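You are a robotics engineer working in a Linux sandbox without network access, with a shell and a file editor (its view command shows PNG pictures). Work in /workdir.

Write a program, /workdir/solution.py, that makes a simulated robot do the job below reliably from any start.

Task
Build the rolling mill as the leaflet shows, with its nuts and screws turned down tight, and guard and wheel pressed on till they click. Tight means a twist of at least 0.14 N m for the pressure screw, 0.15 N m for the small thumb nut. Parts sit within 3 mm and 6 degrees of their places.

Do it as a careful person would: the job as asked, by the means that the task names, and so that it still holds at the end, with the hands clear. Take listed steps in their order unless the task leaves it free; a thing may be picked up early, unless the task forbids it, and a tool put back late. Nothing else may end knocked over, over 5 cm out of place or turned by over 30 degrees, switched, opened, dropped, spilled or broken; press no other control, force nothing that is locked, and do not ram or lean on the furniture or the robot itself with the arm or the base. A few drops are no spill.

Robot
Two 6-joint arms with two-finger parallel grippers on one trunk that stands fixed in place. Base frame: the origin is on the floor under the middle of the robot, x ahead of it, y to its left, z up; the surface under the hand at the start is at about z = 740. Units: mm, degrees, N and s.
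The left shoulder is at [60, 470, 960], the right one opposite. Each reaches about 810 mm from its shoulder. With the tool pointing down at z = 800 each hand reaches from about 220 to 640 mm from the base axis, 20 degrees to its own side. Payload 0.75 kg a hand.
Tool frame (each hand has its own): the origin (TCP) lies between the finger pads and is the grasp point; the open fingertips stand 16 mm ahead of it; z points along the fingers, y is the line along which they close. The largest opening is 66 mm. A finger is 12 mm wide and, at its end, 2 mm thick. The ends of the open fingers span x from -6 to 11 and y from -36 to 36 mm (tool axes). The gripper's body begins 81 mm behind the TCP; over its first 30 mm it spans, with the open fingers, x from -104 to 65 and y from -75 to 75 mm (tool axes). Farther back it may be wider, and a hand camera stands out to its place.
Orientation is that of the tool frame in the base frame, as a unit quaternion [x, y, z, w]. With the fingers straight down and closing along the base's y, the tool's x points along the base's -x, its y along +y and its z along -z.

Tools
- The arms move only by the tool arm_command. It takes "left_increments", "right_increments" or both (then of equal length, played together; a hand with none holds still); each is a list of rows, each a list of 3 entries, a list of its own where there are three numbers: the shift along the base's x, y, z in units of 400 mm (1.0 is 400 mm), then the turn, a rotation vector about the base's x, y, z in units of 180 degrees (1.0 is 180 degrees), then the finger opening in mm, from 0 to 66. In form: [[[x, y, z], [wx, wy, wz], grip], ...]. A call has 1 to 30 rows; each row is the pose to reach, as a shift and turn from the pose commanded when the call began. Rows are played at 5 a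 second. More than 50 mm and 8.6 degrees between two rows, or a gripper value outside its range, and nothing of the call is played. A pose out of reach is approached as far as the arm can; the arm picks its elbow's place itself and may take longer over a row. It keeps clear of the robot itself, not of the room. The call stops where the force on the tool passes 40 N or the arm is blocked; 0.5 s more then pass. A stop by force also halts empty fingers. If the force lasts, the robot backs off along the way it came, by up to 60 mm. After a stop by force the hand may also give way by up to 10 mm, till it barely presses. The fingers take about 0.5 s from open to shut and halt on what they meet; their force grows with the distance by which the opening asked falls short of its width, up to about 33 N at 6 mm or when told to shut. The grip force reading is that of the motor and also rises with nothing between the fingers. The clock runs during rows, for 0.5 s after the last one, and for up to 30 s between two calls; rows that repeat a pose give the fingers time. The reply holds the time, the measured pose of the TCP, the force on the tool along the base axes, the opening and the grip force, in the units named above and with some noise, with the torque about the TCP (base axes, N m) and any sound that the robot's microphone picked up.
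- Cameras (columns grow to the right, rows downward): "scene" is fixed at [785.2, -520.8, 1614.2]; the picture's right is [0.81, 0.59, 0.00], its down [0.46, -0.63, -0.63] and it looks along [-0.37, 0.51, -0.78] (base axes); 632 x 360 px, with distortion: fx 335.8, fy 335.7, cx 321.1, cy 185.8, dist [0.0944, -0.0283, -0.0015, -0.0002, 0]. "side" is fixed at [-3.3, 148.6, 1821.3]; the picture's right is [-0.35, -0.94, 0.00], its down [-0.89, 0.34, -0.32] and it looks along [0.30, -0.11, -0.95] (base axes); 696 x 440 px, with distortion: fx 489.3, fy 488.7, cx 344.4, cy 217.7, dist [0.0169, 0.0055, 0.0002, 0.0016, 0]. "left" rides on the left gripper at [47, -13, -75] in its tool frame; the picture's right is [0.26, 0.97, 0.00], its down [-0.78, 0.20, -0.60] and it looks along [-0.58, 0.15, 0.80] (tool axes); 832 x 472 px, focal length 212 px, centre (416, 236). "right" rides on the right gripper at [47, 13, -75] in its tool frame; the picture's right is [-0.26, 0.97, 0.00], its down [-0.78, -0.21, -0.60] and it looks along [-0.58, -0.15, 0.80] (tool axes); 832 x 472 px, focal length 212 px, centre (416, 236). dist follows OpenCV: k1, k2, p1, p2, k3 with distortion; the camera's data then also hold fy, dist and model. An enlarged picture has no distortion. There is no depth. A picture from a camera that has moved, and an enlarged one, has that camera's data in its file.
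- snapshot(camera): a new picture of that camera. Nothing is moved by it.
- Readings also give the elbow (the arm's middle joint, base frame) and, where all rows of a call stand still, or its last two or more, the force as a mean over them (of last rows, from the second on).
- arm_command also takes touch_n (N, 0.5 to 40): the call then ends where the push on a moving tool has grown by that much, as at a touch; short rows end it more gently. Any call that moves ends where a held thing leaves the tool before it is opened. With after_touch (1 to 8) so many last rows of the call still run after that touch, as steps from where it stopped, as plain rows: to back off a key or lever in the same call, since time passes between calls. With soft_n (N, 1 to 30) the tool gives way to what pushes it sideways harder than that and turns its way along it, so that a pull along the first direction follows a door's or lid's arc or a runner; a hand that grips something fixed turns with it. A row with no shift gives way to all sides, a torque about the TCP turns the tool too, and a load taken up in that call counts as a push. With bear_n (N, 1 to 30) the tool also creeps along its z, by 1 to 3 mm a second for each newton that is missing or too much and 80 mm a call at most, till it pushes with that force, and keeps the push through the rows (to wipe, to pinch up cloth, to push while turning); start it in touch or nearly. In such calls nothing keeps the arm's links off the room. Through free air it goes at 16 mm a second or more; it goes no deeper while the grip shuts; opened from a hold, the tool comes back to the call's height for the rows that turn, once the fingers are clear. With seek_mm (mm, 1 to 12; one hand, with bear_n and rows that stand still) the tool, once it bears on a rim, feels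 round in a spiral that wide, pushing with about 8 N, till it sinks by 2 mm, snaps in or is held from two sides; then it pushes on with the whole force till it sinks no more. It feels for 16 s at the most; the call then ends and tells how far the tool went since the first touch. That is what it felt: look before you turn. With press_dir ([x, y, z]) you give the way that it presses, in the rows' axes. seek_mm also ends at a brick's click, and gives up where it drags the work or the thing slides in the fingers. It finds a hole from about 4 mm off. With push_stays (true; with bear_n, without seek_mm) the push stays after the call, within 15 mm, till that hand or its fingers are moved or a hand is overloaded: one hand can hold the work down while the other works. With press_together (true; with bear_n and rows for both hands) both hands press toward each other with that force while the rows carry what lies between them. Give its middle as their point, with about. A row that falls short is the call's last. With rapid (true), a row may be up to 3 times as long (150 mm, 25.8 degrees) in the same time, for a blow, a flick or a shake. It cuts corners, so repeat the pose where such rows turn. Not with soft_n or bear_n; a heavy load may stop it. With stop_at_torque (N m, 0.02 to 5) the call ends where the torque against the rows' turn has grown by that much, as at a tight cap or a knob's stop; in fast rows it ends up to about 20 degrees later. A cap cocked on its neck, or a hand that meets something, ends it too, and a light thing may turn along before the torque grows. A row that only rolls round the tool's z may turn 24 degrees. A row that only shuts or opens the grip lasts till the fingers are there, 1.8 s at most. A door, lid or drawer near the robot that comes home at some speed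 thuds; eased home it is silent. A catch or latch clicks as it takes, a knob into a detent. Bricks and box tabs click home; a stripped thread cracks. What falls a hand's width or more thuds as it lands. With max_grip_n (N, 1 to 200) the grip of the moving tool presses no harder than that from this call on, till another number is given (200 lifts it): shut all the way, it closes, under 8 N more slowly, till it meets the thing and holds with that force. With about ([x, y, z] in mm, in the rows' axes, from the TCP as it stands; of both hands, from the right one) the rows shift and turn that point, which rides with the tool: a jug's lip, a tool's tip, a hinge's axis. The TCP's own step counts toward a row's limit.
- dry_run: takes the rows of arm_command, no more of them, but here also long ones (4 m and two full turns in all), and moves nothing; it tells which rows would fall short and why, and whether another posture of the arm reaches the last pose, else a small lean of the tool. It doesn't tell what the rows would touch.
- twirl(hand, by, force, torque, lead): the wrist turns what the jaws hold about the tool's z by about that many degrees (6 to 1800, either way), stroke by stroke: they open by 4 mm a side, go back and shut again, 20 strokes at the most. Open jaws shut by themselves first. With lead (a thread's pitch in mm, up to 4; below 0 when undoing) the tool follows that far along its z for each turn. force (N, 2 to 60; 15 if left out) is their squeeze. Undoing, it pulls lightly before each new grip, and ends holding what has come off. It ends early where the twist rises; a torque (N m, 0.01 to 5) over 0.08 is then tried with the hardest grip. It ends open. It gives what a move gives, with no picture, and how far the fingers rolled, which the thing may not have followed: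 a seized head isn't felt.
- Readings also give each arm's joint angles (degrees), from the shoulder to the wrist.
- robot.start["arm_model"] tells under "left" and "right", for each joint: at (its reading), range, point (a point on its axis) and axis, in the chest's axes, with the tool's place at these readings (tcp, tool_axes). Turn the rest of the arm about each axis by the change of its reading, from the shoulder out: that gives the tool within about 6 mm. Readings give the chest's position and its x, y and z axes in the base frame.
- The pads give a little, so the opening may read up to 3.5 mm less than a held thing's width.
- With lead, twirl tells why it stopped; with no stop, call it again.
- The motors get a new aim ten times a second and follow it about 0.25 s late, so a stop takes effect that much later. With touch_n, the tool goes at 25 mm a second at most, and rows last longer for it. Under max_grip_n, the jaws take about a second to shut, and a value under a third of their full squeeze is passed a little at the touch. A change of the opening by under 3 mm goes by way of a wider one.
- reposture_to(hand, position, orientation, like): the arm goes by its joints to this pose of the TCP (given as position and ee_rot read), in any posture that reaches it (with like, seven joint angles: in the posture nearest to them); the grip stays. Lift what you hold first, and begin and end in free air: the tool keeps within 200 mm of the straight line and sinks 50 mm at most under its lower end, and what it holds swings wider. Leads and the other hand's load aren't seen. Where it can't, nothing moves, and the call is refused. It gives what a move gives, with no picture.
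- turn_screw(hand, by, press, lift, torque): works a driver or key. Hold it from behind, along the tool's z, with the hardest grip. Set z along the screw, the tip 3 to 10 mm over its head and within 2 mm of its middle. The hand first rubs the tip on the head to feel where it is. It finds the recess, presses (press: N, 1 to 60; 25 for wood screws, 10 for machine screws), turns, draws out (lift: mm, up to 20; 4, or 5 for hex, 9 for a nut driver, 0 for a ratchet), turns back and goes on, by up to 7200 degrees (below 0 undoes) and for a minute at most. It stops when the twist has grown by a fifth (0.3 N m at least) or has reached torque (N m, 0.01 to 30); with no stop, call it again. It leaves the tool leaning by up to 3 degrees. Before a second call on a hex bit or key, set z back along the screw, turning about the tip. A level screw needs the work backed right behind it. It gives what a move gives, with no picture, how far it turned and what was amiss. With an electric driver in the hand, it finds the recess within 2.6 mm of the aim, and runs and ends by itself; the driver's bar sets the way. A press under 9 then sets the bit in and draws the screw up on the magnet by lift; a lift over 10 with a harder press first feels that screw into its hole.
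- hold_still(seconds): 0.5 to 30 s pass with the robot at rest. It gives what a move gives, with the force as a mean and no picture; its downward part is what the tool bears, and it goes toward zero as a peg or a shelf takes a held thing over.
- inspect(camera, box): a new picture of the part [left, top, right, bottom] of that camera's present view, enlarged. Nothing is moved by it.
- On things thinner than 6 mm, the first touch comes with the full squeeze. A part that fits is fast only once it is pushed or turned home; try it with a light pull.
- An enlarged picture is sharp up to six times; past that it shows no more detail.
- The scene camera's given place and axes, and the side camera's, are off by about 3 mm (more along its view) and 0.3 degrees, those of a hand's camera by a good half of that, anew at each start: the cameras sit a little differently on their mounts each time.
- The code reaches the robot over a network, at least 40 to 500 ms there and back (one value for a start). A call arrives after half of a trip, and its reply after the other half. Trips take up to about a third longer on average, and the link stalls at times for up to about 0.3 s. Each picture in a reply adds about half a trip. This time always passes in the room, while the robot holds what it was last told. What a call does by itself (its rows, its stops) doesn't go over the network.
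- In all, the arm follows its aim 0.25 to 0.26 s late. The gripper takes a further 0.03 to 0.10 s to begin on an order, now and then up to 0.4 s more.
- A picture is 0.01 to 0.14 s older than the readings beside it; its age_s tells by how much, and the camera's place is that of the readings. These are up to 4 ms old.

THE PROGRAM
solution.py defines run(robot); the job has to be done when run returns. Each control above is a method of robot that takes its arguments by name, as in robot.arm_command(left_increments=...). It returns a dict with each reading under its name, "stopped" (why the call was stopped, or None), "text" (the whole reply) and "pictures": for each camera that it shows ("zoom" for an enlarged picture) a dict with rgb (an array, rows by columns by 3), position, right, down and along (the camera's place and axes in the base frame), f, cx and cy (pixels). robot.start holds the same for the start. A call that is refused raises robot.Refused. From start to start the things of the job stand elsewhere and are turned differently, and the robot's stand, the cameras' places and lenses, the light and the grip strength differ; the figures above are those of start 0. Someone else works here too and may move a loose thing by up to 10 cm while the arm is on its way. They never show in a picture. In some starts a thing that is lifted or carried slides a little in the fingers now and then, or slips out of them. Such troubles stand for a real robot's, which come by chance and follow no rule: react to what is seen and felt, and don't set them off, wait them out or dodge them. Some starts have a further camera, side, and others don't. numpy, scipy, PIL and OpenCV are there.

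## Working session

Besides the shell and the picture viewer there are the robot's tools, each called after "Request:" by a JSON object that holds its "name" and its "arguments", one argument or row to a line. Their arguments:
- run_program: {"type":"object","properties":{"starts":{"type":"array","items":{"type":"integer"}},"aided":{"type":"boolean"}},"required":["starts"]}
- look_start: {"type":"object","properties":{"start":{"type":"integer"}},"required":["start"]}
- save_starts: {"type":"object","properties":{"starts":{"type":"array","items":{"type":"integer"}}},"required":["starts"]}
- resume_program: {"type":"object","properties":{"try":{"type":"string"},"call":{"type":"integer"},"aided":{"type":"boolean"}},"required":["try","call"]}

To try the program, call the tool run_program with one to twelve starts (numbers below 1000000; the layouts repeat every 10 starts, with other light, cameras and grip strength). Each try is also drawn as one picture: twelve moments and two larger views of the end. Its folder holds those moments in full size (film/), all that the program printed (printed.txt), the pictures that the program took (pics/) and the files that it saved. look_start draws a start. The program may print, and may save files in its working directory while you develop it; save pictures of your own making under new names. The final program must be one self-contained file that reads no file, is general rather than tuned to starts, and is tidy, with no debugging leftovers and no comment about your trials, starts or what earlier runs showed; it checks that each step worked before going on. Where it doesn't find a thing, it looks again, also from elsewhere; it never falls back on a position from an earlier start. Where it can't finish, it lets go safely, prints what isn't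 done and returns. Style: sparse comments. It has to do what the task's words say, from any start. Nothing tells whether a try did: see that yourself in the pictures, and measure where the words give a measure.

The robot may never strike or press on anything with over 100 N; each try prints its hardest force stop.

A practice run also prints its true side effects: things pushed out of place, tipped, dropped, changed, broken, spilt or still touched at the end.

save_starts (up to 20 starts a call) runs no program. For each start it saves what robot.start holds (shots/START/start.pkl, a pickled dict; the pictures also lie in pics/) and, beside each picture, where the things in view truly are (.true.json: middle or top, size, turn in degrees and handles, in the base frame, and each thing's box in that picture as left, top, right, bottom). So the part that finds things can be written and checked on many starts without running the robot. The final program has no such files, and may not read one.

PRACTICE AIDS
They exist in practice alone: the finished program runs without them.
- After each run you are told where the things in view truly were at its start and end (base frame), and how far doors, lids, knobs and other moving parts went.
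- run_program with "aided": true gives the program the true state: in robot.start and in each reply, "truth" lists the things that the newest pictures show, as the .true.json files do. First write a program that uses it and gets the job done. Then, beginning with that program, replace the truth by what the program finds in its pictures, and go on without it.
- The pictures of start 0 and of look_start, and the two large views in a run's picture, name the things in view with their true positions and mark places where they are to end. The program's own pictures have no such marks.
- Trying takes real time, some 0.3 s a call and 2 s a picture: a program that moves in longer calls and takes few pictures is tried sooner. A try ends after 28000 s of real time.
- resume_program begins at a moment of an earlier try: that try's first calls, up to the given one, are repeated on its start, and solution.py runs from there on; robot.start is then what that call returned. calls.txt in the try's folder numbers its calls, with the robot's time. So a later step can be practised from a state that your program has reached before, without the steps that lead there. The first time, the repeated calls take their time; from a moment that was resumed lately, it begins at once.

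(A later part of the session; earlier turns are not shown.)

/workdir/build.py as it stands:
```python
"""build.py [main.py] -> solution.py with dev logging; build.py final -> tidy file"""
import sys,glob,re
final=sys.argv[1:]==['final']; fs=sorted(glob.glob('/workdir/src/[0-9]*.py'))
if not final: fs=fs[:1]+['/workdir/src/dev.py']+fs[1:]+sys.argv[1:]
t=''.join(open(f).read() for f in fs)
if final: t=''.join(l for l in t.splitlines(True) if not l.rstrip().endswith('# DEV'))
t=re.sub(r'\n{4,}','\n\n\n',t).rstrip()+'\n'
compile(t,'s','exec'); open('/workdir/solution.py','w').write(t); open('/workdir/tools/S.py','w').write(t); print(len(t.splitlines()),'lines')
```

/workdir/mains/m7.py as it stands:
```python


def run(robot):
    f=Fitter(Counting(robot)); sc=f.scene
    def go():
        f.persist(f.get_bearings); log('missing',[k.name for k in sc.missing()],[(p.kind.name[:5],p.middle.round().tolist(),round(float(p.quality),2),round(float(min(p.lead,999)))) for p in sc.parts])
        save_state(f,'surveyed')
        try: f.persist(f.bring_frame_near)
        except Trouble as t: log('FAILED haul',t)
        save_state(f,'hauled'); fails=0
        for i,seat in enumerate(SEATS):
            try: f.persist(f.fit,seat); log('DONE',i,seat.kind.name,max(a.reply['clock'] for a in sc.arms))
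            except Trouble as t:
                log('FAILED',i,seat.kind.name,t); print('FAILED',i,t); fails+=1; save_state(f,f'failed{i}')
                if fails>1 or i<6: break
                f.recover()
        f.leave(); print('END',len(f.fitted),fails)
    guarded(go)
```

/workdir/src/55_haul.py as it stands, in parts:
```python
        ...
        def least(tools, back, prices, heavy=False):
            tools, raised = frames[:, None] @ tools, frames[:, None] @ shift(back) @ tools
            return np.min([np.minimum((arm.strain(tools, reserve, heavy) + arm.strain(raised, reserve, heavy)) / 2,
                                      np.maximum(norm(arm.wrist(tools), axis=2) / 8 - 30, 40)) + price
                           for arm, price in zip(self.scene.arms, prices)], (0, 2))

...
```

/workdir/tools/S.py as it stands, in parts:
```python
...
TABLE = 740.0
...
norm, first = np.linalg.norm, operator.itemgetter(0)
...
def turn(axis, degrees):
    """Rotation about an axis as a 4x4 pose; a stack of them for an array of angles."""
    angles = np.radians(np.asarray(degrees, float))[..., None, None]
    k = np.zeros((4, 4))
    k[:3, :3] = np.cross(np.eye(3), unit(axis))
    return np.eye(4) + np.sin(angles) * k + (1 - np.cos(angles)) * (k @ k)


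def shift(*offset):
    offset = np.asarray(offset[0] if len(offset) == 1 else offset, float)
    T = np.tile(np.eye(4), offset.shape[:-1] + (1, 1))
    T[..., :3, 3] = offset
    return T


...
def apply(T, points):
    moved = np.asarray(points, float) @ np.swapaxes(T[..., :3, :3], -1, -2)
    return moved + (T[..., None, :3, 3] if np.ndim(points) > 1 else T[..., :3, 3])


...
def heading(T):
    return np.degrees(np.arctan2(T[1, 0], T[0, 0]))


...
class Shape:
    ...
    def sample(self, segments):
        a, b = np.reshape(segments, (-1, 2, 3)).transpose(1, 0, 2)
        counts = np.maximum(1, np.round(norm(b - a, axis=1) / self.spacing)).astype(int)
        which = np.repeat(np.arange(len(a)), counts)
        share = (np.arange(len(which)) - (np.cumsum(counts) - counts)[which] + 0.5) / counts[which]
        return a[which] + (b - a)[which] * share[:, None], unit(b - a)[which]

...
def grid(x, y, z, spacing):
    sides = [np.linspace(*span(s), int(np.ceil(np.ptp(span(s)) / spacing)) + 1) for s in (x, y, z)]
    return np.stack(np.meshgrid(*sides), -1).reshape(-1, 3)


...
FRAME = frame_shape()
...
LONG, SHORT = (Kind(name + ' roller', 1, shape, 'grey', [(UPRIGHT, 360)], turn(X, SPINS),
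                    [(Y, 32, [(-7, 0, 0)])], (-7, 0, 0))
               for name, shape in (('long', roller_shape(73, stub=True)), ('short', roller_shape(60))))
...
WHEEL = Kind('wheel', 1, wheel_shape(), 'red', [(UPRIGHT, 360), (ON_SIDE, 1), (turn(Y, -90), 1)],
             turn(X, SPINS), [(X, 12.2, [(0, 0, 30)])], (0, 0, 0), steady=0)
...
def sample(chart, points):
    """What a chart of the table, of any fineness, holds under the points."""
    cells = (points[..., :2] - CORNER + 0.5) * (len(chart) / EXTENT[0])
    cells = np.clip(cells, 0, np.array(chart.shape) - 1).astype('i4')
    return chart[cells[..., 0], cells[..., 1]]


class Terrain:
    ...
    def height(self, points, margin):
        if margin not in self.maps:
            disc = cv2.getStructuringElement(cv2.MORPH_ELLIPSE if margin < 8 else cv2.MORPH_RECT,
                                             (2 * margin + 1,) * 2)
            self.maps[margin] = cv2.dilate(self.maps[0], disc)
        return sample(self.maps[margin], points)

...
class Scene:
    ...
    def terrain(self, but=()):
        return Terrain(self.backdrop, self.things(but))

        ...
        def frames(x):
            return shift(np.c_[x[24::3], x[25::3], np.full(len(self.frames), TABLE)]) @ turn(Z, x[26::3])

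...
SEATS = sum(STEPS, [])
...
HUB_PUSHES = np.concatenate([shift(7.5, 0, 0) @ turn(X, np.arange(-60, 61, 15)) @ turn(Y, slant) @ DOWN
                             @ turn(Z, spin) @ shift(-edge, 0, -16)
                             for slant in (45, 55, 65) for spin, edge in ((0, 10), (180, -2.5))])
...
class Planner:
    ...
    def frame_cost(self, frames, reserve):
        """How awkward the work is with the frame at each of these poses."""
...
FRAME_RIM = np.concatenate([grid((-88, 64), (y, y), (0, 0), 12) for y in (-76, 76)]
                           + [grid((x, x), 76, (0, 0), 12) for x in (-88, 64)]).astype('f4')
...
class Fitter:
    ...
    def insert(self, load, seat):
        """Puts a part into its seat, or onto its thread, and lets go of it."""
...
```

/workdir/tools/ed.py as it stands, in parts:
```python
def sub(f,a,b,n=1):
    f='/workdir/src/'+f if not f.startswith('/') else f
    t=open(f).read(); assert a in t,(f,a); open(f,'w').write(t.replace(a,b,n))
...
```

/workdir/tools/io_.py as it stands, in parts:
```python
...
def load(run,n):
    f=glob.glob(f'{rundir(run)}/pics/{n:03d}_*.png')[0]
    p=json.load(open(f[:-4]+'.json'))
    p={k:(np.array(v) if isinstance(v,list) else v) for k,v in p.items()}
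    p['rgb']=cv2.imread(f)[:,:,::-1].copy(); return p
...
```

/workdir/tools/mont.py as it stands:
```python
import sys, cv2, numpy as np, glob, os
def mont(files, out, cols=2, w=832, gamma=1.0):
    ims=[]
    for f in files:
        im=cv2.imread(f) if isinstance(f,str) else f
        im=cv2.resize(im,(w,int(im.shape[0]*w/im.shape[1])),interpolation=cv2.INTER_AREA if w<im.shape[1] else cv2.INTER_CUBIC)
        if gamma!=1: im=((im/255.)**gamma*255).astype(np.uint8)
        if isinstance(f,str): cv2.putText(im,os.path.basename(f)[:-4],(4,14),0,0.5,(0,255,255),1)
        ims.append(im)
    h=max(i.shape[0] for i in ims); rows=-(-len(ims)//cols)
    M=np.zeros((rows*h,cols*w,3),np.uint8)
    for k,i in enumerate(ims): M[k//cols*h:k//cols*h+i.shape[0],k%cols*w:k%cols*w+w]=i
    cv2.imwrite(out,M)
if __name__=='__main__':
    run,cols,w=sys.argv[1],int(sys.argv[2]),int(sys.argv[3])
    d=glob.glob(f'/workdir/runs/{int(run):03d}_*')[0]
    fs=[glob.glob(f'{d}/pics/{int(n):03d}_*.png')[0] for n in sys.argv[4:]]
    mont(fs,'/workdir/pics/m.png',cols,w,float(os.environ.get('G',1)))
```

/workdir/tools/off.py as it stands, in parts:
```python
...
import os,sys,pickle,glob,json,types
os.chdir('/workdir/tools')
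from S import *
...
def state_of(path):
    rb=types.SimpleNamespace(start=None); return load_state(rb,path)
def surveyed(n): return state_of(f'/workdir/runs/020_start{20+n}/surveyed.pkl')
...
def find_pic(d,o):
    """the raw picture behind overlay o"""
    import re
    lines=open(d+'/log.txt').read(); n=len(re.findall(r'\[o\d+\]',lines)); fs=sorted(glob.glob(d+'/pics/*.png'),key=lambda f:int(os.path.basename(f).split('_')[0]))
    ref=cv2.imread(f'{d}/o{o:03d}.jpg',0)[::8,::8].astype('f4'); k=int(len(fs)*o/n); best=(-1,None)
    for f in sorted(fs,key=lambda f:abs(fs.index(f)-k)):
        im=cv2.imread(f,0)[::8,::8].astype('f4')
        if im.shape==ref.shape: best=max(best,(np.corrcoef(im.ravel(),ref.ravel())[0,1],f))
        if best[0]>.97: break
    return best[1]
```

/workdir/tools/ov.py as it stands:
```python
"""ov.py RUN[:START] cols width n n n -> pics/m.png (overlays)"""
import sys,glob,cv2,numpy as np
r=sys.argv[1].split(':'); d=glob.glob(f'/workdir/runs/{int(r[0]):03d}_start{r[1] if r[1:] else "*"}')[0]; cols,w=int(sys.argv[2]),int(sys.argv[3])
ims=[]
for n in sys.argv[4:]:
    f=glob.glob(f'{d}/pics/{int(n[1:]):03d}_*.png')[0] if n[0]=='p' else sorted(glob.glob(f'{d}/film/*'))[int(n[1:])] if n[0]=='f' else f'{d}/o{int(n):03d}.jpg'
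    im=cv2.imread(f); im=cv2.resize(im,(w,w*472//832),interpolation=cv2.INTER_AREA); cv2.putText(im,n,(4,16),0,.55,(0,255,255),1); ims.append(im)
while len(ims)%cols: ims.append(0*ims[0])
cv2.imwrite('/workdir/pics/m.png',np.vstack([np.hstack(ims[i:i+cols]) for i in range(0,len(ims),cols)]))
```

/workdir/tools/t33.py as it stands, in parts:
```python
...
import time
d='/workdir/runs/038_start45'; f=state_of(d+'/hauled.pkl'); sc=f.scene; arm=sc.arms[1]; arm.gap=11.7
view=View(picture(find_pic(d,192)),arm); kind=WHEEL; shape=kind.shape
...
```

View /workdir/pics/m.png

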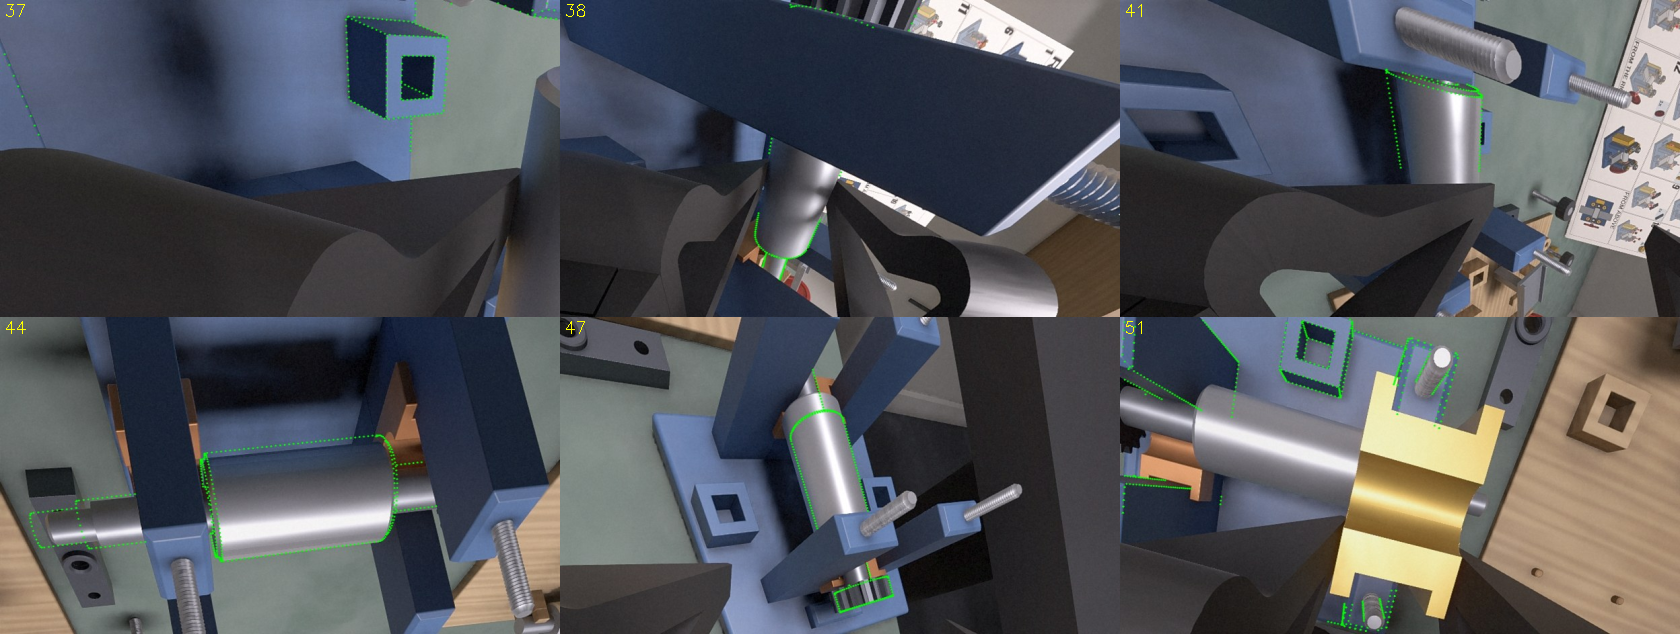

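```bash
cd /workdir && grep -B2 "held thing left" runs/0[23]*/log.txt | grep -v "^--" | sed 's/; the commanded.*//' | cut -c1-130 | awk '/held thing/ {print prev " ||| " $0} {prev=$0}' | sed 's/runs\///g; s/\/log.txt//g' | cut -c1-220; G='creep\|righted\|home\|spot' W=200 tools/P 39 43 100 250 | cut -c1-200
```

```text
021_start26-40 lag [-21.63 -3.77 5.82] F [ 23.4 14.1 -11.7] frame [ 0.09 0.06 1.25 -5.02 -1.64 0.26] slip [-0.15 16.9 ||| 021_start26:STOP right 427.80 stopped in row 3 (right hand): the held thing left the tool
021_start26-40 lag [-21.11 -5.42 13.13] F [ 23. 13. -15.4] frame [-0.01 0.08 1.38 -5.2 -2.61 0.15] slip [-0. 16.23 12 ||| 021_start26:STOP right 485.40 stopped in row 3 (right hand): the held thing left the tool
025_start25- gap 24.20 [-7.9 4.2 4.8] ||| 025_start25:STOP left 611.90 stopped in row 8 (left hand): the held thing left the tool
028_start25- gap 19.60 [3. 1.4 5.7] ||| 028_start25:STOP right 380.20 stopped in row 9 (right hand): the held thing left the tool
033_start25-lost double bearing [563.24 79.14 792.9 ] ||| 033_start25:STOP left 453.40 stopped in row 1 (left hand): the held thing left the tool
034_start25-lost wheel [ 516.25 -357.31 836.93] ||| 034_start25:STOP right 450.90 stopped in row 1 (right hand): the held thing left the tool
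036_start31-lost half bearing [550.83 171.22 788.71] ||| 036_start31:STOP left 409.80 stopped in row 2 (left hand): the held thing left the tool
036_start31- gap 18.50 [-6.2 -4.8 6.8] ||| 036_start31:STOP right 2236.40 stopped in row 4 (right hand): the held thing left the tool
036_start31- pressed [ -1.73 0.47 0.52 0.66 9.29 -12.33] [-14.1 -22.4 3.4] False ||| 036_start31:STOP right 2805.60 stopped in row 3 (right hand): the held thing left the tool
036_start33- gap 30.40 [-2.7 0.4 6.3] ||| 036_start33:STOP left 747.60 stopped in row 5 (left hand): the held thing left the tool
038_start45- press [0.69 0. 0.47 0.22 2.75 5.98] [ 3. 22.3 -6.5] 0.00 ||| 038_start45:STOP right 3422.00 stopped in row 1 (right hand): the held thing left the tool
039_start52- gap 24.80 [-10.6 11.4 1.8] ||| 039_start52:STOP left 1149.40 stopped in row 7 (left hand): the held thing left the tool
039_start52- gap 22.00 [-8.7 6.6 4.6] ||| 039_start52:STOP left 2307.50 stopped in row 7 (left hand): the held thing left the tool
board 0.81 0.59 [0.08 -0.17 0.16 -0.16 -0.38 0.85] [525.84 -266.38 740.85] 0.16
board 0.97 0.35 [-0.01 0.06 0.16 1.7 0.22 -2.43] [529.7 258.22 737.57] 0.16
board 0.81 0.59 [0.08 -0.17 0.16 -0.16 -0.38 0.85] [525.84 -266.38 740.85] 0.16
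missing [] [('long ', [559.0, 259.0, 776.0], 0.6, 999), ('short', [622.0, 272.0, 776.0], 0.57, 999), ('feed ', [551.0, -247.0, 779.0], 0.78, 999), ('feed ', [412.0, -16.0, 778.0], 0.77, 999), ('guard'
SAVED surveyed clock 119.30 call 86
 91.71 8.00 5.19 2.74
haul 91.71 stay [632.41] (([49.92]), ([374., 0.]), 99, ['feed table', 'pressure screw', 'nut'], [[[-0.8, 0.0, -0.6], [45.5, 31.0, 78.0]], [[0.8, 0.0, -0.6], [-45.5, 31.0, 78.0]]])
 examine feed table 0.78 [0.79 1. 0. 1.] [-0.34 -0.49 -0.17 2.08 2.32 -6.06]
 [o001] examine pressure screw 0.67 [0.77 0.75 0. 1.] [0.26 0.63 1.68 1.44 3.45 -5.95]
 [o002]pick left feed table [414.19 -13.23 771.89] cost 0.02 1.09 0.30 tilt 20.22 open 55.80 43.80 askew 0 lead inf
 gap 43.70 [-11.5 16.9 2.1]
 held feed table 0.65 0.93 [0.24 0.31 -0.17 0.7 0.48 -0.36] 43.70
 [o003]set down feed table [-0.18 0.14 -0.08 -1.06 -0.76 0.59] [-3.8 1.8 6.5]
 examine feed table 0.70 [0.73 0.92 0. 1.] [-0.12 -0.38 -0.02 0.23 0.37 0.24]
 [o004] examine pressure screw 0.75 [0.78 0.92 0. 1.] [0.34 -0.54 -0.86 0.62 0.03 0.01]
 [o005] examine half bearing 0.72 [0.8 0.79 0. 1.] [-0.47 -0.52 -0.11 2.96 3.85 -6.36]
 [o006]pick left pressure screw [398.87 74.44 769.31] cost 0.00 1.03 0.00 tilt 9.80 open 41.40 29.40 askew 0 lead inf
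 gap 28.20 [-8.3 9.3 5.]
 held pressure screw 0.76 0.76 [0.36 0.05 -0.09 -0.11 0.55 0.16] 28.20
 [o007]set down pressure screw [-0.21 -0.28 0.12 0.14 -0.03 -0.17] [1.7 -1. 6.4]
 examine pressure screw 0.66 [0.78 0.72 0. 1.] [0.61 0.73 0.84 -0.54 -0.51 0.04]
 [o008] examine nut 0.92 [0.94 0.95 0. 1.] [1.58 -6.46 1.45 2.41 2.81 -7.59]
 [o009]pick right nut [391.29 -84.39 745.55] cost 0.24 1.12 0.00 tilt 20.66 open 34.30 22.30 askew 0 lead 81.09
 gap 22.30 [-5.2 -6.4 4.9]
 held nut 0.90 0.67 [0.06 -2.22 0.02 0.69 0.26 -0.55] 21.70
 [o010]set down nut [0.06 -0.26 -0.21 0.62 0.14 -0.4] [-15.1 0.5 4.4]
 examine nut 0.94 [0.97 0.93 0. 1.] [-1.58 0.15 -1.32 -1.01 0.15 -2.13]
 [o011] frame 0.79 0.82 [0.19 -0.01 -0. -0.07 0.3 0.1]
 [o012] [o013] gap 29.80 [-14.2 -7.7 5.4]
 frame 0.80 0.85 [0.04 0.23 0.04 0.4 0.39 0.35]
 [o014] [o015] gap 29.80 [-17. 11.3 3.8]
STOP right 272.80 stopped in row 6 (left hand): the force on the tool passed its limit at 40 N (the readings are from after the stop); the commanded pose is now the measured one [-19.8 -7.4 -0.3]
STOP left 272.80 stopped in row 6 (left hand): the force on the tool passed its limit at 40 N (the readings are from after the stop); the commanded pose is now the measured one [-20.5 9.9 0.2]
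 haul [0. 0. -8.34 207.08 -9.45 0.] (([-0., -0., 0., 0., 0., 0.]), ([-19.8, -7.4, -0.3]), 30.1) (([-0., -0., -0., 0., 0., 0.]), ([-20.5, 9.9, 0.2]), 29.8)
STOP right 274.00 stopped in row 4 (left hand): the force on the tool passed its limit at 40 N (the readings are from after the stop); the commanded pose is now the measured one [-18.4 -8.2 -0.1]
STOP left 274.00 stopped in row 4 (left hand): the force on the tool passed its limit at 40 N (the readings are from after the stop); the commanded pose is now the measured one [-19.9 10. 0.7]
 haul [0. 0. -7.92 205.2 -9.02 0.] (([-0., -0., -0., 0., 0., 0.]), ([-18.4, -8.2, -0.1]), 30.1) (([0., 0., 0., 0., 0., 0.]), ([-19.9, 10. , 0.7]), 30.1)
STOP right 275.30 stopped in row 4 (left hand): the force on the tool passed its limit at 40 N (the readings are from after the stop); the commanded pose is now the measured one [-19.2 -7.8 -0.5]
STOP left 275.30 stopped in row 4 (left hand): the force on the tool passed its limit at 40 N (the readings are from after the stop); the commanded pose is now the measured one [-19.8 10.1 1.]
 haul [0. 0. -7.81 202.53 -8.93 0.] (([0., 0., -0., 0., 0., 0.]), ([-19.2, -7.8, -0.5]), 30.4) (([-0., -0., 0., 0., 0., 0.]), ([-19.8, 10.1, 1.]), 30.1)
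STOP right 276.70 stopped in row 4 (right hand): the force on the tool passed its limit at 40 N (the readings are from after the stop); the commanded pose is now the measured one [-18.9 -7.5 -0.5]
STOP left 276.70 stopped in row 4 (right hand): the force on the tool passed its limit at 40 N (the readings are from after the stop); the commanded pose is now the measured one [-18.3 10.3 1.]
 haul [0. 0. -7.55 199.11 -8.69 0.] (([-0., -0., -0., 0., 0., 0.]), ([-18.9, -7.5, -0.5]), 30.4) (([0., 0., -0., 0., 0., 0.]), ([-18.3, 10.3, 1.]), 30.1)
 refind 0.79 0.87 [0.15 0.19 0.6 -3.12 0.13 0.13] [569.99 -8.56] 92.04
 83.97 8.00 5.76 2.61
haul 83.97 stay [544.68] (([56.42]), ([374., 0.]), 101, ['yoke'], [[[-0.8, 0.0, -0.6], [45.5, 31.0, 78.0]], [[0.8, 0.0, -0.6], [-45.5, 31.0, 78.0]]])
 settle [1. 1.08 0.55 6.14 1.88 17.38] [0.37 0.19 0.19 -0.43 0.55 2.] 306.10
 examine yoke 0.08 [0.26 0.61 0.63 1.] [0.92 1.46 0.54 3.87 0.11 5.93]
 [o016]lost yoke [323.56 -93.71 791.24]
TROUBLE the yoke is not where it was
 76.97 8.00 5.76 2.61
haul 76.97 stay [545.85] (([56.42]), ([374., 0.]), 101, [], [[[-0.8, 0.0, -0.6], [45.5, 31.0, 78.0]], [[0.8, 0.0, -0.6], [-45.5, 31.0, 78.0]]])
 frame 0.80 0.83 [0.12 0.01 -0.1 -0.49 0.47 0.36]
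 [o017] [o018] gap 29.80 [-19.5 -11.8 4.9]
 settle [-1.07 -1.65 -0.32 6.42 -3. 17.68] [0.06 -0.45 -0.04 0.72 0.34 1.47] 330.30
 frame 0.81 0.85 [0.03 0.19 -0.05 -0.05 0.67 0.2]
 [o019] [o020] gap 29.80 [-5.6 5.1 7.]
 haul [0. 0. -0.2 16.11 0.81 0.] (([0.29, -1.46, -1.47, 14.93, -5.07, 1.91]), ([21.9, 9.2, -10.6]), 30.1) (([0.57, -1.01, 1.07, 11.92, 5.38, 0.82]), ([15.6, -6.5, -9.6]), 30.1)
 haul [0. 0. -0.09 -0.11 -0.15 0.] (([0.16, -1.5 , -1.56, 14.66, -4.9 , 2.16]), ([21.3, 8.3, -11.3]), 30.1) (([0.33, -1.06, 0.97, 11.84, 5.63, 0.35]), ([16.3, -8.4, -11.6]), 30.1)
 refind 0.83 0.89 [0.27 0.09 0.82 -1.06 -1.7 -1.19] [372.83 -1.85] 101.80
haul 39.58 stay [62.58] None
SAVED hauled clock 363.60 call 243
route half bearing 6.74 left seat 363.60
 examine half bearing 0.73 [0.77 0.94 0.01 1.] [-0.59 0.13 0.22 -0.11 -1.05 0.19]
```

```bash
cd /workdir && cat src/55_haul.py; cat runs/039_start43/printed.txt | tail -3
```

```text
    def frame_cost(self, frames, reserve):
        """How awkward the work is with the frame at each of these poses."""
        def least(tools, back, prices, heavy=False):
            tools, raised = frames[:, None] @ tools, frames[:, None] @ shift(back) @ tools
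            return np.min([np.minimum((arm.strain(tools, reserve, heavy) + arm.strain(raised, reserve, heavy)) / 2,
                                      np.maximum(norm(arm.wrist(tools), axis=2) / 8 - 30, 40)) + price
                           for arm, price in zip(self.scene.arms, prices)], (0, 2))

        overhang = np.maximum(76 - sample(self.scene.inland, frames[:, :3, 3]), 0)
        cost = (overhang / 10) ** 2 + least(SEATS[-1].pose @ HUB_PUSHES[::3], 30 * X, (0, 0))
        for seat in SEATS:
            tools, poor = seat_tools(seat)
            places = [part.middle for part in self.scene.parts if part.kind is seat.kind] or [np.zeros(3)]
            afar = [np.mean(norm(places - arm.shoulder, axis=1) > 700) for arm in self.scene.arms]
            handover = 60 if seat.kind in (LONG, SHORT, WHEEL) else TRANSFER / 2
            prices = [poor + handover * share for share in afar]
            cost += least(tools, -seat.way * (seat.travel + 20), prices, seat.kind.heavy)
            if seat.thread:
                cost += least(seat.pose @ wind_grips(seat.kind)[::12], (seat.entry + 20) * Z, (0, 0))
        return cost

    def haul(self, gain):
        """The move of the frame that makes the work easiest, or None if none gains that much."""
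        scene, (grips, apart) = self.scene, frame_grips()
        loose = [part for part in scene.parts if part.seat is None and part.kind not in (LONG, SHORT, WHEEL)]
        fixed, touched = scene.terrain(loose + [FRAME]), Bystanders(loose)
        start = np.r_[scene.frame[:2, 3], heading(scene.frame)]
        moves = np.mgrid[330:531:11, -110:133:11, -45:46:9].reshape(3, -1).T - start * (1, 1, 0)
        x, y, yaw = (start + moves * np.linspace(0, 1, 7)[:, None, None]).T
        paths = shift(np.dstack([x, y, np.full(x.shape, TABLE)])) @ turn(Z, yaw)
        rims = apply(paths[:, 1:].astype('f4'), FRAME_RIM).reshape(len(paths), -1, 3)
        clear = (fixed.height(rims, 9) < TABLE + 1).all(1) & (sample(scene.inland, paths[:, -1, :3, 3]) > 44)
        paths, rims, grazed = paths[clear], rims[clear], touched(rims[clear])
        effort = self.frame_cost(paths[:, -1], 8) + norm(moves[clear] / (60, 60, 12), axis=1)
        bound, hand = effort + TRANSFER * touched.count(grazed), hand_points(44)[::3].astype('f4')
        best = self.frame_cost(scene.frame[None], 4)[0] - gain, None
        for k in np.argsort(bound)[:400]:
            if bound[k] > best[0]:
                break
            tools = paths[k] @ grips[:, None]
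            hands = apply(tools.astype('f4'), hand).reshape(len(grips), -1, 3)
            walled = np.where((fixed.height(hands, 7) + 6 < hands[..., 2]).all(1), 0, np.inf)
            left, right = (2 * arm.strain(tools).max(1) + walled for arm in scene.arms)
            near = touched(hands)
            near = near[:, None] | near | grazed[k]
            total = apart + left[:, None] + right + TRANSFER * touched.count(near) + effort[k]
            pair = np.unravel_index(total.argmin(), total.shape)
            if total[pair] < best[0]:
                best = total[pair], Haul(grips[list(pair)], paths[k, -1], np.concatenate([rims[k], *hands[list(pair)]]),
                                         touched.named(near[pair]))
                log('   ', total[pair], apart[pair], left[pair[0]], right[pair[1]])  # DEV
        log('haul', best[0], 'stay', self.frame_cost(scene.frame[None], 4), best[1] and (self.frame_cost(best[1].end[None], 4), best[1].end[:2, 3], round(heading(best[1].end)), [p.kind.name for p in best[1].in_way], best[1].grips[:, :3, 2:].round(1).transpose(0, 2, 1).tolist()))  # DEV
        return best[1]


@functools.lru_cache
def seat_tools(seat):
    """A few unlike tool poses on the frame that put a part into its seat, and how poor each is."""
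    kind, frame = seat.kind, shift(450, 0, TABLE)
    before = [(other.kind.shape, frame @ other.pose) for other in SEATS[:SEATS.index(seat)]]
    terrain = Terrain(np.full(CELLS.shape[:2], TABLE, 'f4'), [(FRAME, frame)] + before)
    grasps, widths, poor, blind = kind.grasps
    tools = seat.short(seat.thread + seat.early) @ kind.twins[:, None] @ grasps
    cost = np.where(tools[..., 2, 2] < -0.1, poor + 4 * blind + np.maximum(tools[..., 2, 2] + 0.6, 0) * 6, np.inf)
    for width in np.unique(widths):
        able = (cost < np.inf) & (widths == width)
        cost[able] += crowding(terrain, frame @ tools[able], width, LEEWAYS[:3])[0]
    tools, cost, chosen = tools[cost < np.inf], cost[cost < np.inf], []
    while len(chosen) < 30 and cost.min() < np.inf:
        chosen.append((tools[cost.argmin()], cost.min()))
        cost[norm(apply(tools - chosen[-1][0], (25, 0, -HAND)), axis=1) < 35] = np.inf
    return [np.array(column) for column in zip(*chosen)]


FRAME_RIM = np.concatenate([grid((-88, 64), (y, y), (0, 0), 12) for y in (-76, 76)]
                           + [grid((x, x), 76, (0, 0), 12) for x in (-88, 64)]).astype('f4')
Haul = collections.namedtuple('Haul', 'grips end swept in_way')


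@functools.lru_cache
def frame_grips():
    """Tool poses on the frame that take a post low down from outside, and the cost of crowding each pair of them."""
    grips = []
    for a, b, (tilt, z), spin in itertools.product(SIGNS, SIGNS, ((38, 62), (50, 62), (62, 62), (52, 78), (64, 78)), HALF_TURNS):
        post = shift(a * 45.5, b * 31, z)
        grips += [post @ turn(Y, a * tilt) @ DOWN @ spin, post @ turn(X, -b * tilt) @ DOWN @ turn(Z, 90) @ spin]
    grips = np.array([T for T in grips if FRAME.distance(apply(T, hand_points(44))).min() > 1.5])
    hands = apply(grips, hand_points(44)[::2])
    gaps = np.array([KDTree(hand).query(hands, distance_upper_bound=60)[0].min(1) for hand in hands])
    high = (grips[:, 2, 3] - 62) / 4
    return grips, np.where(gaps > 24, np.maximum(48 - gaps, 0) / 2, np.inf) + high + high[:, None]


class Bystanders:
    """Tells, as bits, which of some parts each set of points comes too near."""

    def __init__(self, parts):
        self.parts, self.bits = parts, 1 << np.arange(len(parts))
        self.chart, self.taller = np.zeros(CELLS.shape[:2], int), np.zeros(400, int)
        for part, bit in zip(parts, self.bits):
            corners, cells = apply(part.pose, part.kind.shape.corners), np.zeros(self.chart.shape, 'u1')
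            footprint(cells, corners, 1, CELL)
            self.chart[grown(cells, 4) > 0] |= bit
            self.taller[:int(corners[:, 2].max() - TABLE) + 12] |= bit

    def __call__(self, points):
        heights = np.clip(points[..., 2] - TABLE, 0, 399).astype(int)
        return np.bitwise_or.reduce(sample(self.chart, points) & self.taller[heights], 1)

    def count(self, bits):
        return (np.expand_dims(bits, -1) & self.bits > 0).sum(-1)

    def named(self, bits):
        return list(itertools.compress(self.parts, bits & self.bits))
FAILED 19 a wheel was not found
END 19 1
```

```bash
cd /workdir && grep -n "^ *frame\|^pick\|^STOP\|TROUBLE" runs/039_start43/log.txt | sed -n 20,75p | sed 's/  */ /g' | cut -c1-95; python3 tools/ov.py 39:43 3 632 f3 f5 f11
```

```text
300:pick left half bearing [400.31 244.75 757.36] cost 2.83 0.83 0.11 tilt 50.15 open 37.00 25 
328:pick left half bearing [495.98 402.34 758.76] cost 0.05 0.94 1.41 tilt 39.65 open 37.00 25 
337: frame 0.77 0.48 [ 0.01 -0.34 -0.06 -0.89 1.23 -1.2 ]
350: frame 0.80 0.41 [ 0.06 -0.24 -0.05 -0.74 1.09 -1.1 ]
361:pick left long roller [562. 257.67 774.94] cost 0.24 0.80 0.18 tilt 29.90 open 44.00 32 ask
386:pick left long roller [507.68 497.2 755.09] cost 0.10 1.19 4.04 tilt 9.43 open 44.00 32 ask
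395: frame 0.76 0.28 [ 0. 0.14 -0.12 -0.43 0.82 -1.35]
422: frame 0.82 0.46 [ 0.03 -0.18 -0.13 -0.58 1.06 -0.31]
435:pick left double bearing [351.01 136.92 756.22] cost 0.01 0.90 0.06 tilt 9.97 open 37.00 25
443: frame 0.78 0.45 [ 0.17 -0.11 -0.02 -0.86 0.8 -0.61]
455: frame 0.76 0.55 [-0.67 -1.5 -0.06 -2.59 1.97 -1.82]
466:pick left double bearing [652.91 159.65 765.94] cost 2.35 1.59 1.89 tilt 40.23 open 37.00 2
475: frame 0.75 0.39 [-0.74 -1.61 0.01 -3.55 2.92 -0.63]
489: frame 0.58 0.38 [-0.86 -0.72 -0.02 -0.46 2.78 -0.62]
499:pick left short roller [624.28 271.61 775.13] cost 0.83 0.98 0.06 tilt 29.95 open 44.00 32 
506:STOP left 721.40 stopped in row 6 (left hand): the force on the tool passed its limit at 40
507:TROUBLE the left arm met something on its way
525:pick left short roller [625.61 271.79 776.34] cost 0.44 0.98 0.07 tilt 32.95 open 44.00 32 
544:pick left short roller [496.01 494.5 757.63] cost 0.27 0.98 1.93 tilt 24.96 open 44.00 32 a
553: frame 0.77 0.31 [-0.69 -1.33 -0.01 -3.51 2.17 -0.4 ]
569: frame 0.80 0.52 [ 0.05 -0.14 -0.06 -1.24 0.71 -0.83]
579:pick left half bearing [491.7 329.64 754.24] cost 0.00 1.59 1.75 tilt 22.56 open 37.00 25 a
587: frame 0.78 0.49 [ 0.02 -0.28 -0.08 -1.07 1.25 -0.57]
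600: frame 0.77 0.45 [-0.87 -1.62 -0.06 -2.93 2.73 -1.65]
614:pick left half bearing [422.66 329.93 756.26] cost 2.38 1.61 3.08 tilt 40.00 open 37.00 25 
626: frame 0.78 0.42 [-0.89 -1.69 -0.07 -4.41 3.13 -0.63]
639: frame 0.77 0.50 [-0.77 -1.75 -0.07 -3.73 2.69 -0.64]
644: frame 0.71 0.29 [-0.92 -1.21 -0.18 -3.89 1.93 0.28]
649: frame 0.70 0.38 [-0.99 -1.39 -0.23 -3.4 2.02 0.33]
654: frame 0.66 0.24 [-0.59 -1.21 -0.12 -3.51 2.17 -0.48]
660:TROUBLE the half bearing is not in its place
665:pick right half bearing [379.45 -46.15 852.49] cost 0.06 1.08 2.31 tilt 23.16 open 37.00 25
674: frame 0.80 0.24 [-0.82 -1.14 0. -3.48 2.45 1.16]
686: frame 0.80 0.34 [-0.78 -1.34 0. -3.27 2.2 1.24]
697:pick right feed table [ 548.31 -247.6 782.26] cost 0.26 1.52 0.26 tilt 30.11 open 55.80 43.
706: frame 0.74 0.37 [-1.03 -0.51 -0.17 -1.66 1.31 0.16]
717: frame 0.76 0.40 [-1.04 -0.76 -0.23 -2.04 1.71 0.22]
732:pick left feed table [471.41 233.36 782.61] cost 0.27 2.47 5.62 tilt 19.76 open 55.80 43.80
741: frame 0.75 0.09 [-0.45 -0.86 0.02 -2.42 1.76 -0.12]
753: frame 0.65 0.12 [-1.29 -0.94 -0.25 -2.63 0.95 -0.26]
763:pick right guard [ 783.75 -373.85 789.06] cost 1.19 1.80 0.79 tilt 49.91 open 61.00 49.00 a
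777: frame 0.84 0.12 [-0.52 -1.53 -0.17 -0.98 1.14 1.5 ]
810:TROUBLE the guard is not in its place
819:pick right guard [385.29 -70.97 808.17] cost 0.46 0.89 0.46 tilt 39.16 open 61.00 49.00 ask
831: frame 0.81 0.18 [ 0.54 -0.31 0.13 -2.31 2.81 -0.85]
874:pick right yoke [ 458.59 -384.24 762.93] cost 0.13 1.63 0.41 tilt 22.99 open 32.00 20 askew
886: frame 0.84 0.22 [-0.32 0.12 -0. -0.38 0.35 -0.12]
899: frame 0.74 0.33 [-0.87 -1.33 -0.17 -3.23 2.61 0.14]
909:pick right yoke [ 632.91 -445.82 748.52] cost 3.17 2.43 0.01 tilt 10.10 open 32.00 20 askew
921: frame 0.83 0.10 [-0.92 -0.86 -0.13 -3.78 2.85 1.44]
934: frame 0.42 0.11 [ 0.01 -0.67 0.26 -2.02 2.28 -1.81]
944:pick right nut [ 537.76 -327.83 756.62] cost 0.00 1.12 0.14 tilt 7.53 open 34.30 22.30 aske
953: frame 0.64 0.25 [-1.01 -1.13 -0.31 -3.09 3.26 0.24]
971: frame 0.67 0.19 [-1.1 -1.19 -0.23 -3.19 2.93 1.25]
987: frame 0.64 0.17 [-1.15 -1.04 -0.25 -3.27 3.08 1.2 ]
998: frame 0.62 0.18 [-1.17 -1.09 -0.13 -3.49 2.95 1.88]
```

View /workdir/pics/m.png

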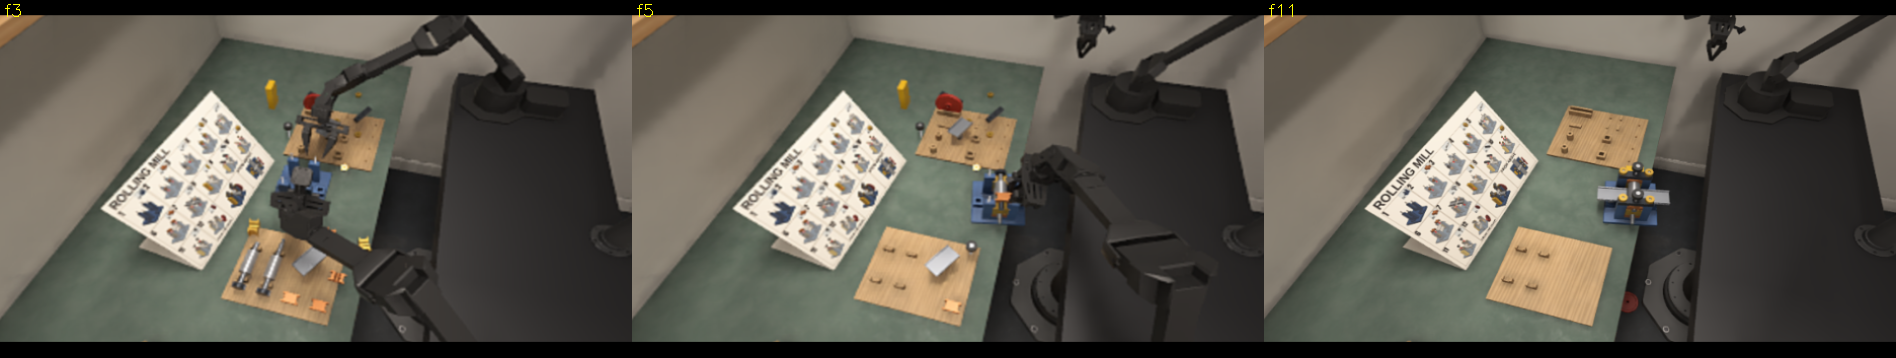

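```bash
cd /workdir/tools && cat t16.py; sed -n 1,60p off.py | grep -n "def " ; cat > /tmp/a.py <<'EOF'
import sys,glob,numpy as np,pickle
sys.path.insert(0,'/workdir/tools')
from off import *
import S
for d in sorted(glob.glob('/workdir/runs/03[689]_*/hauled.pkl')):
    s=pickle.load(open(d,'rb')); T=s['frames'][-1]
    c=S.apply(T,np.array([(x,y,0) for x in(-80,56) for y in(-68,68)]))
    xs=np.arange(200,500); edge=xs[(S.sample(s['inland'],np.c_[xs,np.full(300,T[1,3])])>0).argmax()]
    tilts=[list(map(float,l.split('[')[1].strip(' ]\n').split()[:2])) for l in open(d.replace('hauled.pkl','log.txt')) if l.startswith('  frame')]
    print(d[14:25],T[:2,3].round(),round(S.heading(T)),'edge',edge,'corners',S.sample(s['inland'],c).round(),'min x',c[:,0].min().round(),'tilt',np.percentile(np.linalg.norm(tilts,axis=1),[25,75]).round(2))
EOF
python3 /tmp/a.py
```

```text
from off import *
import time
np.set_printoptions(linewidth=250,suppress=True,precision=1)
for s in SEATS:
    t0=time.time(); T,c=seat_tools(s)
    if not sys.argv[1:]: print(s.kind.name,len(T),c.min().round(1),c.max().round(1),'%.1f'%(time.time()-t0),end='; ')
print(len(frame_grips()[0]))
for n in map(int,sys.argv[1:] or range(10)):
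    S.log=lambda *a:None; f=surveyed(n); sc=f.scene; pl=f.planner
    print(n,sc.frame[:2,3],round(heading(sc.frame)),pl.frame_cost(sc.frame[None],4),end=' ')
    for i in range(4):
        t0=time.time(); h=pl.haul(8+9*i)
        if h is None: break
        sc.frames.append(h.end); sc.parts=[p for p in sc.parts if p not in h.in_way]
        print('->',sc.frame[:2,3],round(heading(sc.frame)),pl.frame_cost(sc.frame[None],4),'inl',sample(sc.inland,sc.frame[:3,3]).round(),'moves',len(h.in_way),'z',h.grips[:,2,3],'%.0fs'%(time.time()-t0),end=' ')
    out=[]
    for seat in SEATS:
            t=sc.terrain()
            out.append(seat.kind.name[:2]+' '+'/'.join('%.0f'%(pl.at_seat(a,seat,t).cost+seat.kind.grasps[2]).min() for a in sc.arms))
            p=Part(seat.kind,sc.frame@seat.pose,2,types.SimpleNamespace(pose=shift(0,0,0))); p.seat=seat.pose
            sc.parts.append(p)
            if seat.kind in (LONG,SHORT): sc.parts=[q for q in sc.parts if q.kind is not seat.kind or q is p]
    print('\n   ',', '.join(out).replace('inf','-'))
8:def rundirs(run): return sorted(glob.glob(f'/workdir/runs/{int(run):03d}_start*'),key=lambda d:int(d.split('start')[-1]))
9:def picture(f):
11:def arms_of(d):
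19:def overlay(view,things,gamma=.8,others=(),k=1):
24:def truth(n):
30:def view_of(run,n,arm):
32:def tri(*obs):
37:def scene_of(n):
41:def state_of(path):
43:def surveyed(n): return state_of(f'/workdir/runs/020_start{20+n}/surveyed.pkl')
44:def tmap(sc,but=(),marks=()):
49:def find_pic(d,o):Traceback (most recent call last):
  File "/tmp/a.py", line 10, in <module>
    print(d[14:25],T[:2,3].round(),round(S.heading(T)),'edge',edge,'corners',S.sample(s['inland'],c).round(),'min x',c[:,0].min().round(),'tilt',np.percentile(np.linalg.norm(tilts,axis=1),[25,75]).round(2))
                                                                                                                                                               ~~~~~~~~~~~~~~^^^^^^^^^^^^^^
    return sqrt(add.reduce(s, axis=axis, keepdims=keepdims))
                ~~~~~~~~~~^^^^^^^^^^^^^^^^^^^^^^^^^^^^^^^^^
numpy.exceptions.AxisError: axis 1 is out of bounds for array of dimension 1
```

```bash
cd /workdir/tools && sed -i 's/if l.startswith(.  frame.)\]/if l.startswith("  frame")] or [[0,0]]/' /tmp/a.py && python3 /tmp/a.py; ls /workdir/runs/*/surveyed.pkl | tail -30 | tr '\n' ' ' | sed 's/\/workdir\/runs\///g; s/\/surveyed.pkl//g'
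```

```text
036_start30 [357.  26.] 102 edge 280 corners [164.  28. 136.   4.] min x 280.0 tilt [0. 0.]
036_start31 [363.  16.] -103 edge 268 corners [ 44. 179.  20. 152.] min x 284.0 tilt [0. 0.]
036_start33 [397.  -1.] 92 edge 320 corners [152.  16. 144.   8.] min x 327.0 tilt [0. 0.]
036_start39 [425. 130.] 127 edge 328 corners [204.  92. 120.  12.] min x 337.0 tilt [0. 0.]
038_start42 [526.  82.] -94 edge 280 corners [188. 324. 176. 312.] min x 454.0 tilt [0. 0.]
038_start44 [372. -95.] -94 edge 276 corners [ 36. 172.  28. 164.] min x 301.0 tilt [0. 0.]
038_start45 [325.  19.] 96 edge 228 corners [176.  40. 160.  24.] min x 251.0 tilt [0. 0.]
038_start46 [340. -72.] 95 edge 276 corners [140.   4. 128.   0.] min x 268.0 tilt [0. 0.]
039_start43 [373.  -3.] 102 edge 324 corners [136.   0. 108.   0.] min x 295.0 tilt [0. 0.]
039_start47 [408. 119.] -84 edge 232 corners [104. 236. 116. 252.] min x 332.0 tilt [0. 0.]
039_start48 [341.   2.] -102 edge 276 corners [ 16. 152.   0. 124.] min x 263.0 tilt [0. 0.]
039_start52 [362.  24.] -86 edge 280 corners [ 12. 148.  20. 156.] min x 288.0 tilt [0. 0.]
016_start16 020_start20 020_start21 020_start22 020_start23 020_start24 020_start25 020_start26 020_start27 020_start28 020_start29 036_start30 036_start31 036_start33 036_start39 038_start42 038_start44 038_start45 038_start46 039_start43 039_start47 039_start48 039_start52 
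```

```bash
cd /workdir && cat > /tmp/e.py <<'EOF'
import sys; sys.path.insert(0,'/workdir/tools')
from ed import *
sub('55_haul.py','''        overhang = np.maximum(76 - sample(self.scene.inland, frames[:, :3, 3]), 0)
        cost = (overhang / 10) ** 2 + least(SEATS[-1].pose @ HUB_PUSHES[::3], 30 * X, (0, 0))
''','''        footing = sample(self.scene.inland, apply(frames, FRAME_FEET))
        cost = 5 * (footing < 10).sum(1) + 25 * (footing == 0).sum(1) + least(SEATS[-1].pose @ HUB_PUSHES[::3], 30 * X, (0, 0))
''')
sub('55_haul.py','''Haul = collections''','''FRAME_FEET = grid((-80, 56), 68, (0, 0), 200)
Haul = collections''')
EOF
cat tools/ed.py; python3 /tmp/e.py && python3 build.py mains/m7.py && cd tools && time python3 t16.py 3 8 6 9 0 2>&1 | cut -c1-330
```

```text
def sub(f,a,b,n=1):
    f='/workdir/src/'+f if not f.startswith('/') else f
    t=open(f).read(); assert a in t,(f,a); open(f,'w').write(t.replace(a,b,n))
def between(f,a,b,new):
    """replace from the start of a up to (not including) b; b=None: to the end"""
    f='/workdir/src/'+f; t=open(f).read(); i=t.index(a); j=len(t) if b is None else t.index(b,i+1); open(f,'w').write(t[:i]+new+t[j:])
2516 lines
64
3 [592.9 -10.5] 90 [631.7] -> [385. -11.] 99 [80.] inl 68.0 moves 4 z [78. 78.] 1s 
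    ha 2/2, ha 3/2, lo 7/4, do 1/1, do 3/1, sh 3/1, ha 3/3, ha 5/3, fe 1/2, fe -/8, gu -/1, yo 1/1, yo 3/1, nu 1/1, nu 1/2, nu 1/1, nu 2/1, pr 1/1, pr 2/1, wh 4/4
8 [494.3  51. ] -118 [356.7] -> [363.  77.] -91 [45.6] inl 88.0 moves 3 z [78. 78.] 2s 
    ha 1/1, ha 2/-, lo 3/15, do 1/1, do 1/-, sh 1/6, ha 3/3, ha 3/-, fe 6/-, fe 2/2, gu 1/-, yo 1/1, yo 1/-, nu 1/1, nu 1/1, nu 1/2, nu 1/2, pr 1/1, pr 1/2, wh 4/4
6 [396.2 -59.1] 90 [151.6] -> [363.   0.] 99 [36.3] inl 88.0 moves 1 z [62. 62.] 2s 
    ha 2/2, ha 2/2, lo 5/4, do 1/1, do 2/1, sh 2/1, ha 3/3, ha 4/3, fe 1/1, fe 7/8, gu -/1, yo 1/1, yo 2/1, nu 1/1, nu 1/2, nu 1/1, nu 2/1, pr 1/1, pr 1/1, wh 4/4
9 [547.8 110.3] 138 [596.7] -> [429. 132.] 129 [49.6] inl 104.0 moves 2 z [62. 62.] 2s 
    ha 2/2, ha 2/2, lo 3/14, do 1/2, do 1/1, sh 1/20, ha 3/4, ha 3/3, fe 2/1, fe 2/-, gu 3/14, yo 1/2, yo 1/2, nu 1/3, nu 1/7, nu 1/2, nu 1/4, pr 1/4, pr 1/3, wh 3/4
0 [455.9  89.5] 145 [277.3] -> [407.  99.] -179 [41.9] inl 128.0 moves 1 z [62. 62.] 2s 
    ha 2/1, ha 2/1, lo 3/7, do 1/1, do 1/2, sh 1/7, ha 3/3, ha 3/4, fe 6/1, fe 2/-, gu 3/-, yo 1/1, yo 1/2, nu 1/1, nu 1/2, nu 1/2, nu 1/4, pr 1/2, pr 1/3, wh 4/4
real	0m39.291s
user	0m38.575s
sys	0m0.963s
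```

```bash
cd /workdir/tools && cat > /tmp/a.py <<'EOF'
import sys; sys.path.insert(0,'/workdir/tools')
from off import *
np.set_printoptions(linewidth=250,suppress=True,precision=0)
S.log=lambda *a:None
f=state_of('/workdir/runs/039_start43/surveyed.pkl'); sc=f.scene; pl=f.planner
for yaw in (81,90,99,108):
  print('yaw',yaw)
  for x in (385,396,407,418,429):
    F=shift(np.array([(x,y,TABLE) for y in range(-33,45,11)]))@turn(Z,yaw)
    fixed=sc.terrain([p for p in sc.parts if p.kind not in (LONG,SHORT,WHEEL)]+[FRAME])
    ok=(fixed.height(apply(F,FRAME_RIM),9)<TABLE+1).all(1)
    print(x,np.where(ok,pl.frame_cost(F,8),-1), sample(sc.inland,apply(F[3],FRAME_FEET)))
EOF
python3 /tmp/a.py
```

```text
yaw 81
385 [205. 203. 163. 165. 128. 131. 215. 219.] [120. 140.   0.   4.]
396 [203. 201. 202. 204. 169. 171. 213. 217.] [128. 152.   0.  16.]
407 [183. 181. 221. 184. 229. 231. 193. 196.] [140. 160.   4.  28.]
418 [183. 222. 222. 265. 269. 272. 235. 195.] [152. 172.  16.  40.]
429 [271. 228. 269. 311. 315. 277. 320. 282.] [164. 184.  28.  48.]
yaw 90
385 [199. 188. 145. 186. 148. 189. 232. 238.] [132. 132.   0.   0.]
396 [153. 182. 180. 140. 182. 183. 186. 191.] [144. 144.   8.   8.]
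407 [146. 217. 214. 214. 216. 219. 181. 186.] [152. 152.  16.  16.]
418 [233. 223. 259. 220. 261. 223. 227. 230.] [164. 164.  28.  28.]
429 [280. 271. 267. 306. 268. 269. 273. 276.] [176. 176.  40.  40.]
yaw 99
385 [179.  93.  87. 123. 161. 200. 202. 205.] [144. 120.   8.   0.]
396 [179. 133. 129. 163. 200. 199. 200. 203.] [156. 132.  20.   0.]
407 [161. 195. 190. 183. 219. 178. 180. 183.] [164. 144.  32.   8.]
418 [205. 237. 232. 228. 220. 219. 180. 223.] [176. 156.  40.  20.]
429 [294. 245. 279. 314. 267. 224. 267. 229.] [188. 164.  52.  32.]
yaw 108
385 [104.  95. 132. 130. 127. 161. 159. 198.] [152. 112.  24.   0.]
396 [ -1. 142. 177. 175. 171. 168. 163. 201.] [164. 120.  36.   0.]
407 [ -1. 247. 158. 195. 192. 148. 142. 180.] [176. 132.  44.   4.]
418 [ -1. 250. 282. 195. 192. 190. 143. 219.] [184. 144.  56.  16.]
429 [ -1. 320. 291. 245. 198. 195. 233. 225.] [196. 156.  68.  24.]
```

```bash
cd /workdir && for d in runs/036_start3[013] runs/038_start4[456] runs/039*; do grep "^ *frame 0" $d/log.txt | sed 's/.*\[//; s/\]//' | awk -v d=$d '{t=sqrt($1*$1+$2*$2); n++; if (t>0.9) k++} END {print d, n, k+0}'; done
```

```text
runs/036_start30 64 2
runs/036_start31 91 0
runs/036_start33 16 0
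runs/038_start44 58 2
runs/038_start45 59 7
runs/038_start46 10 4
runs/039_start43 63 43
runs/039_start47 55 3
runs/039_start48 51 1
runs/039_start52 47 4
```

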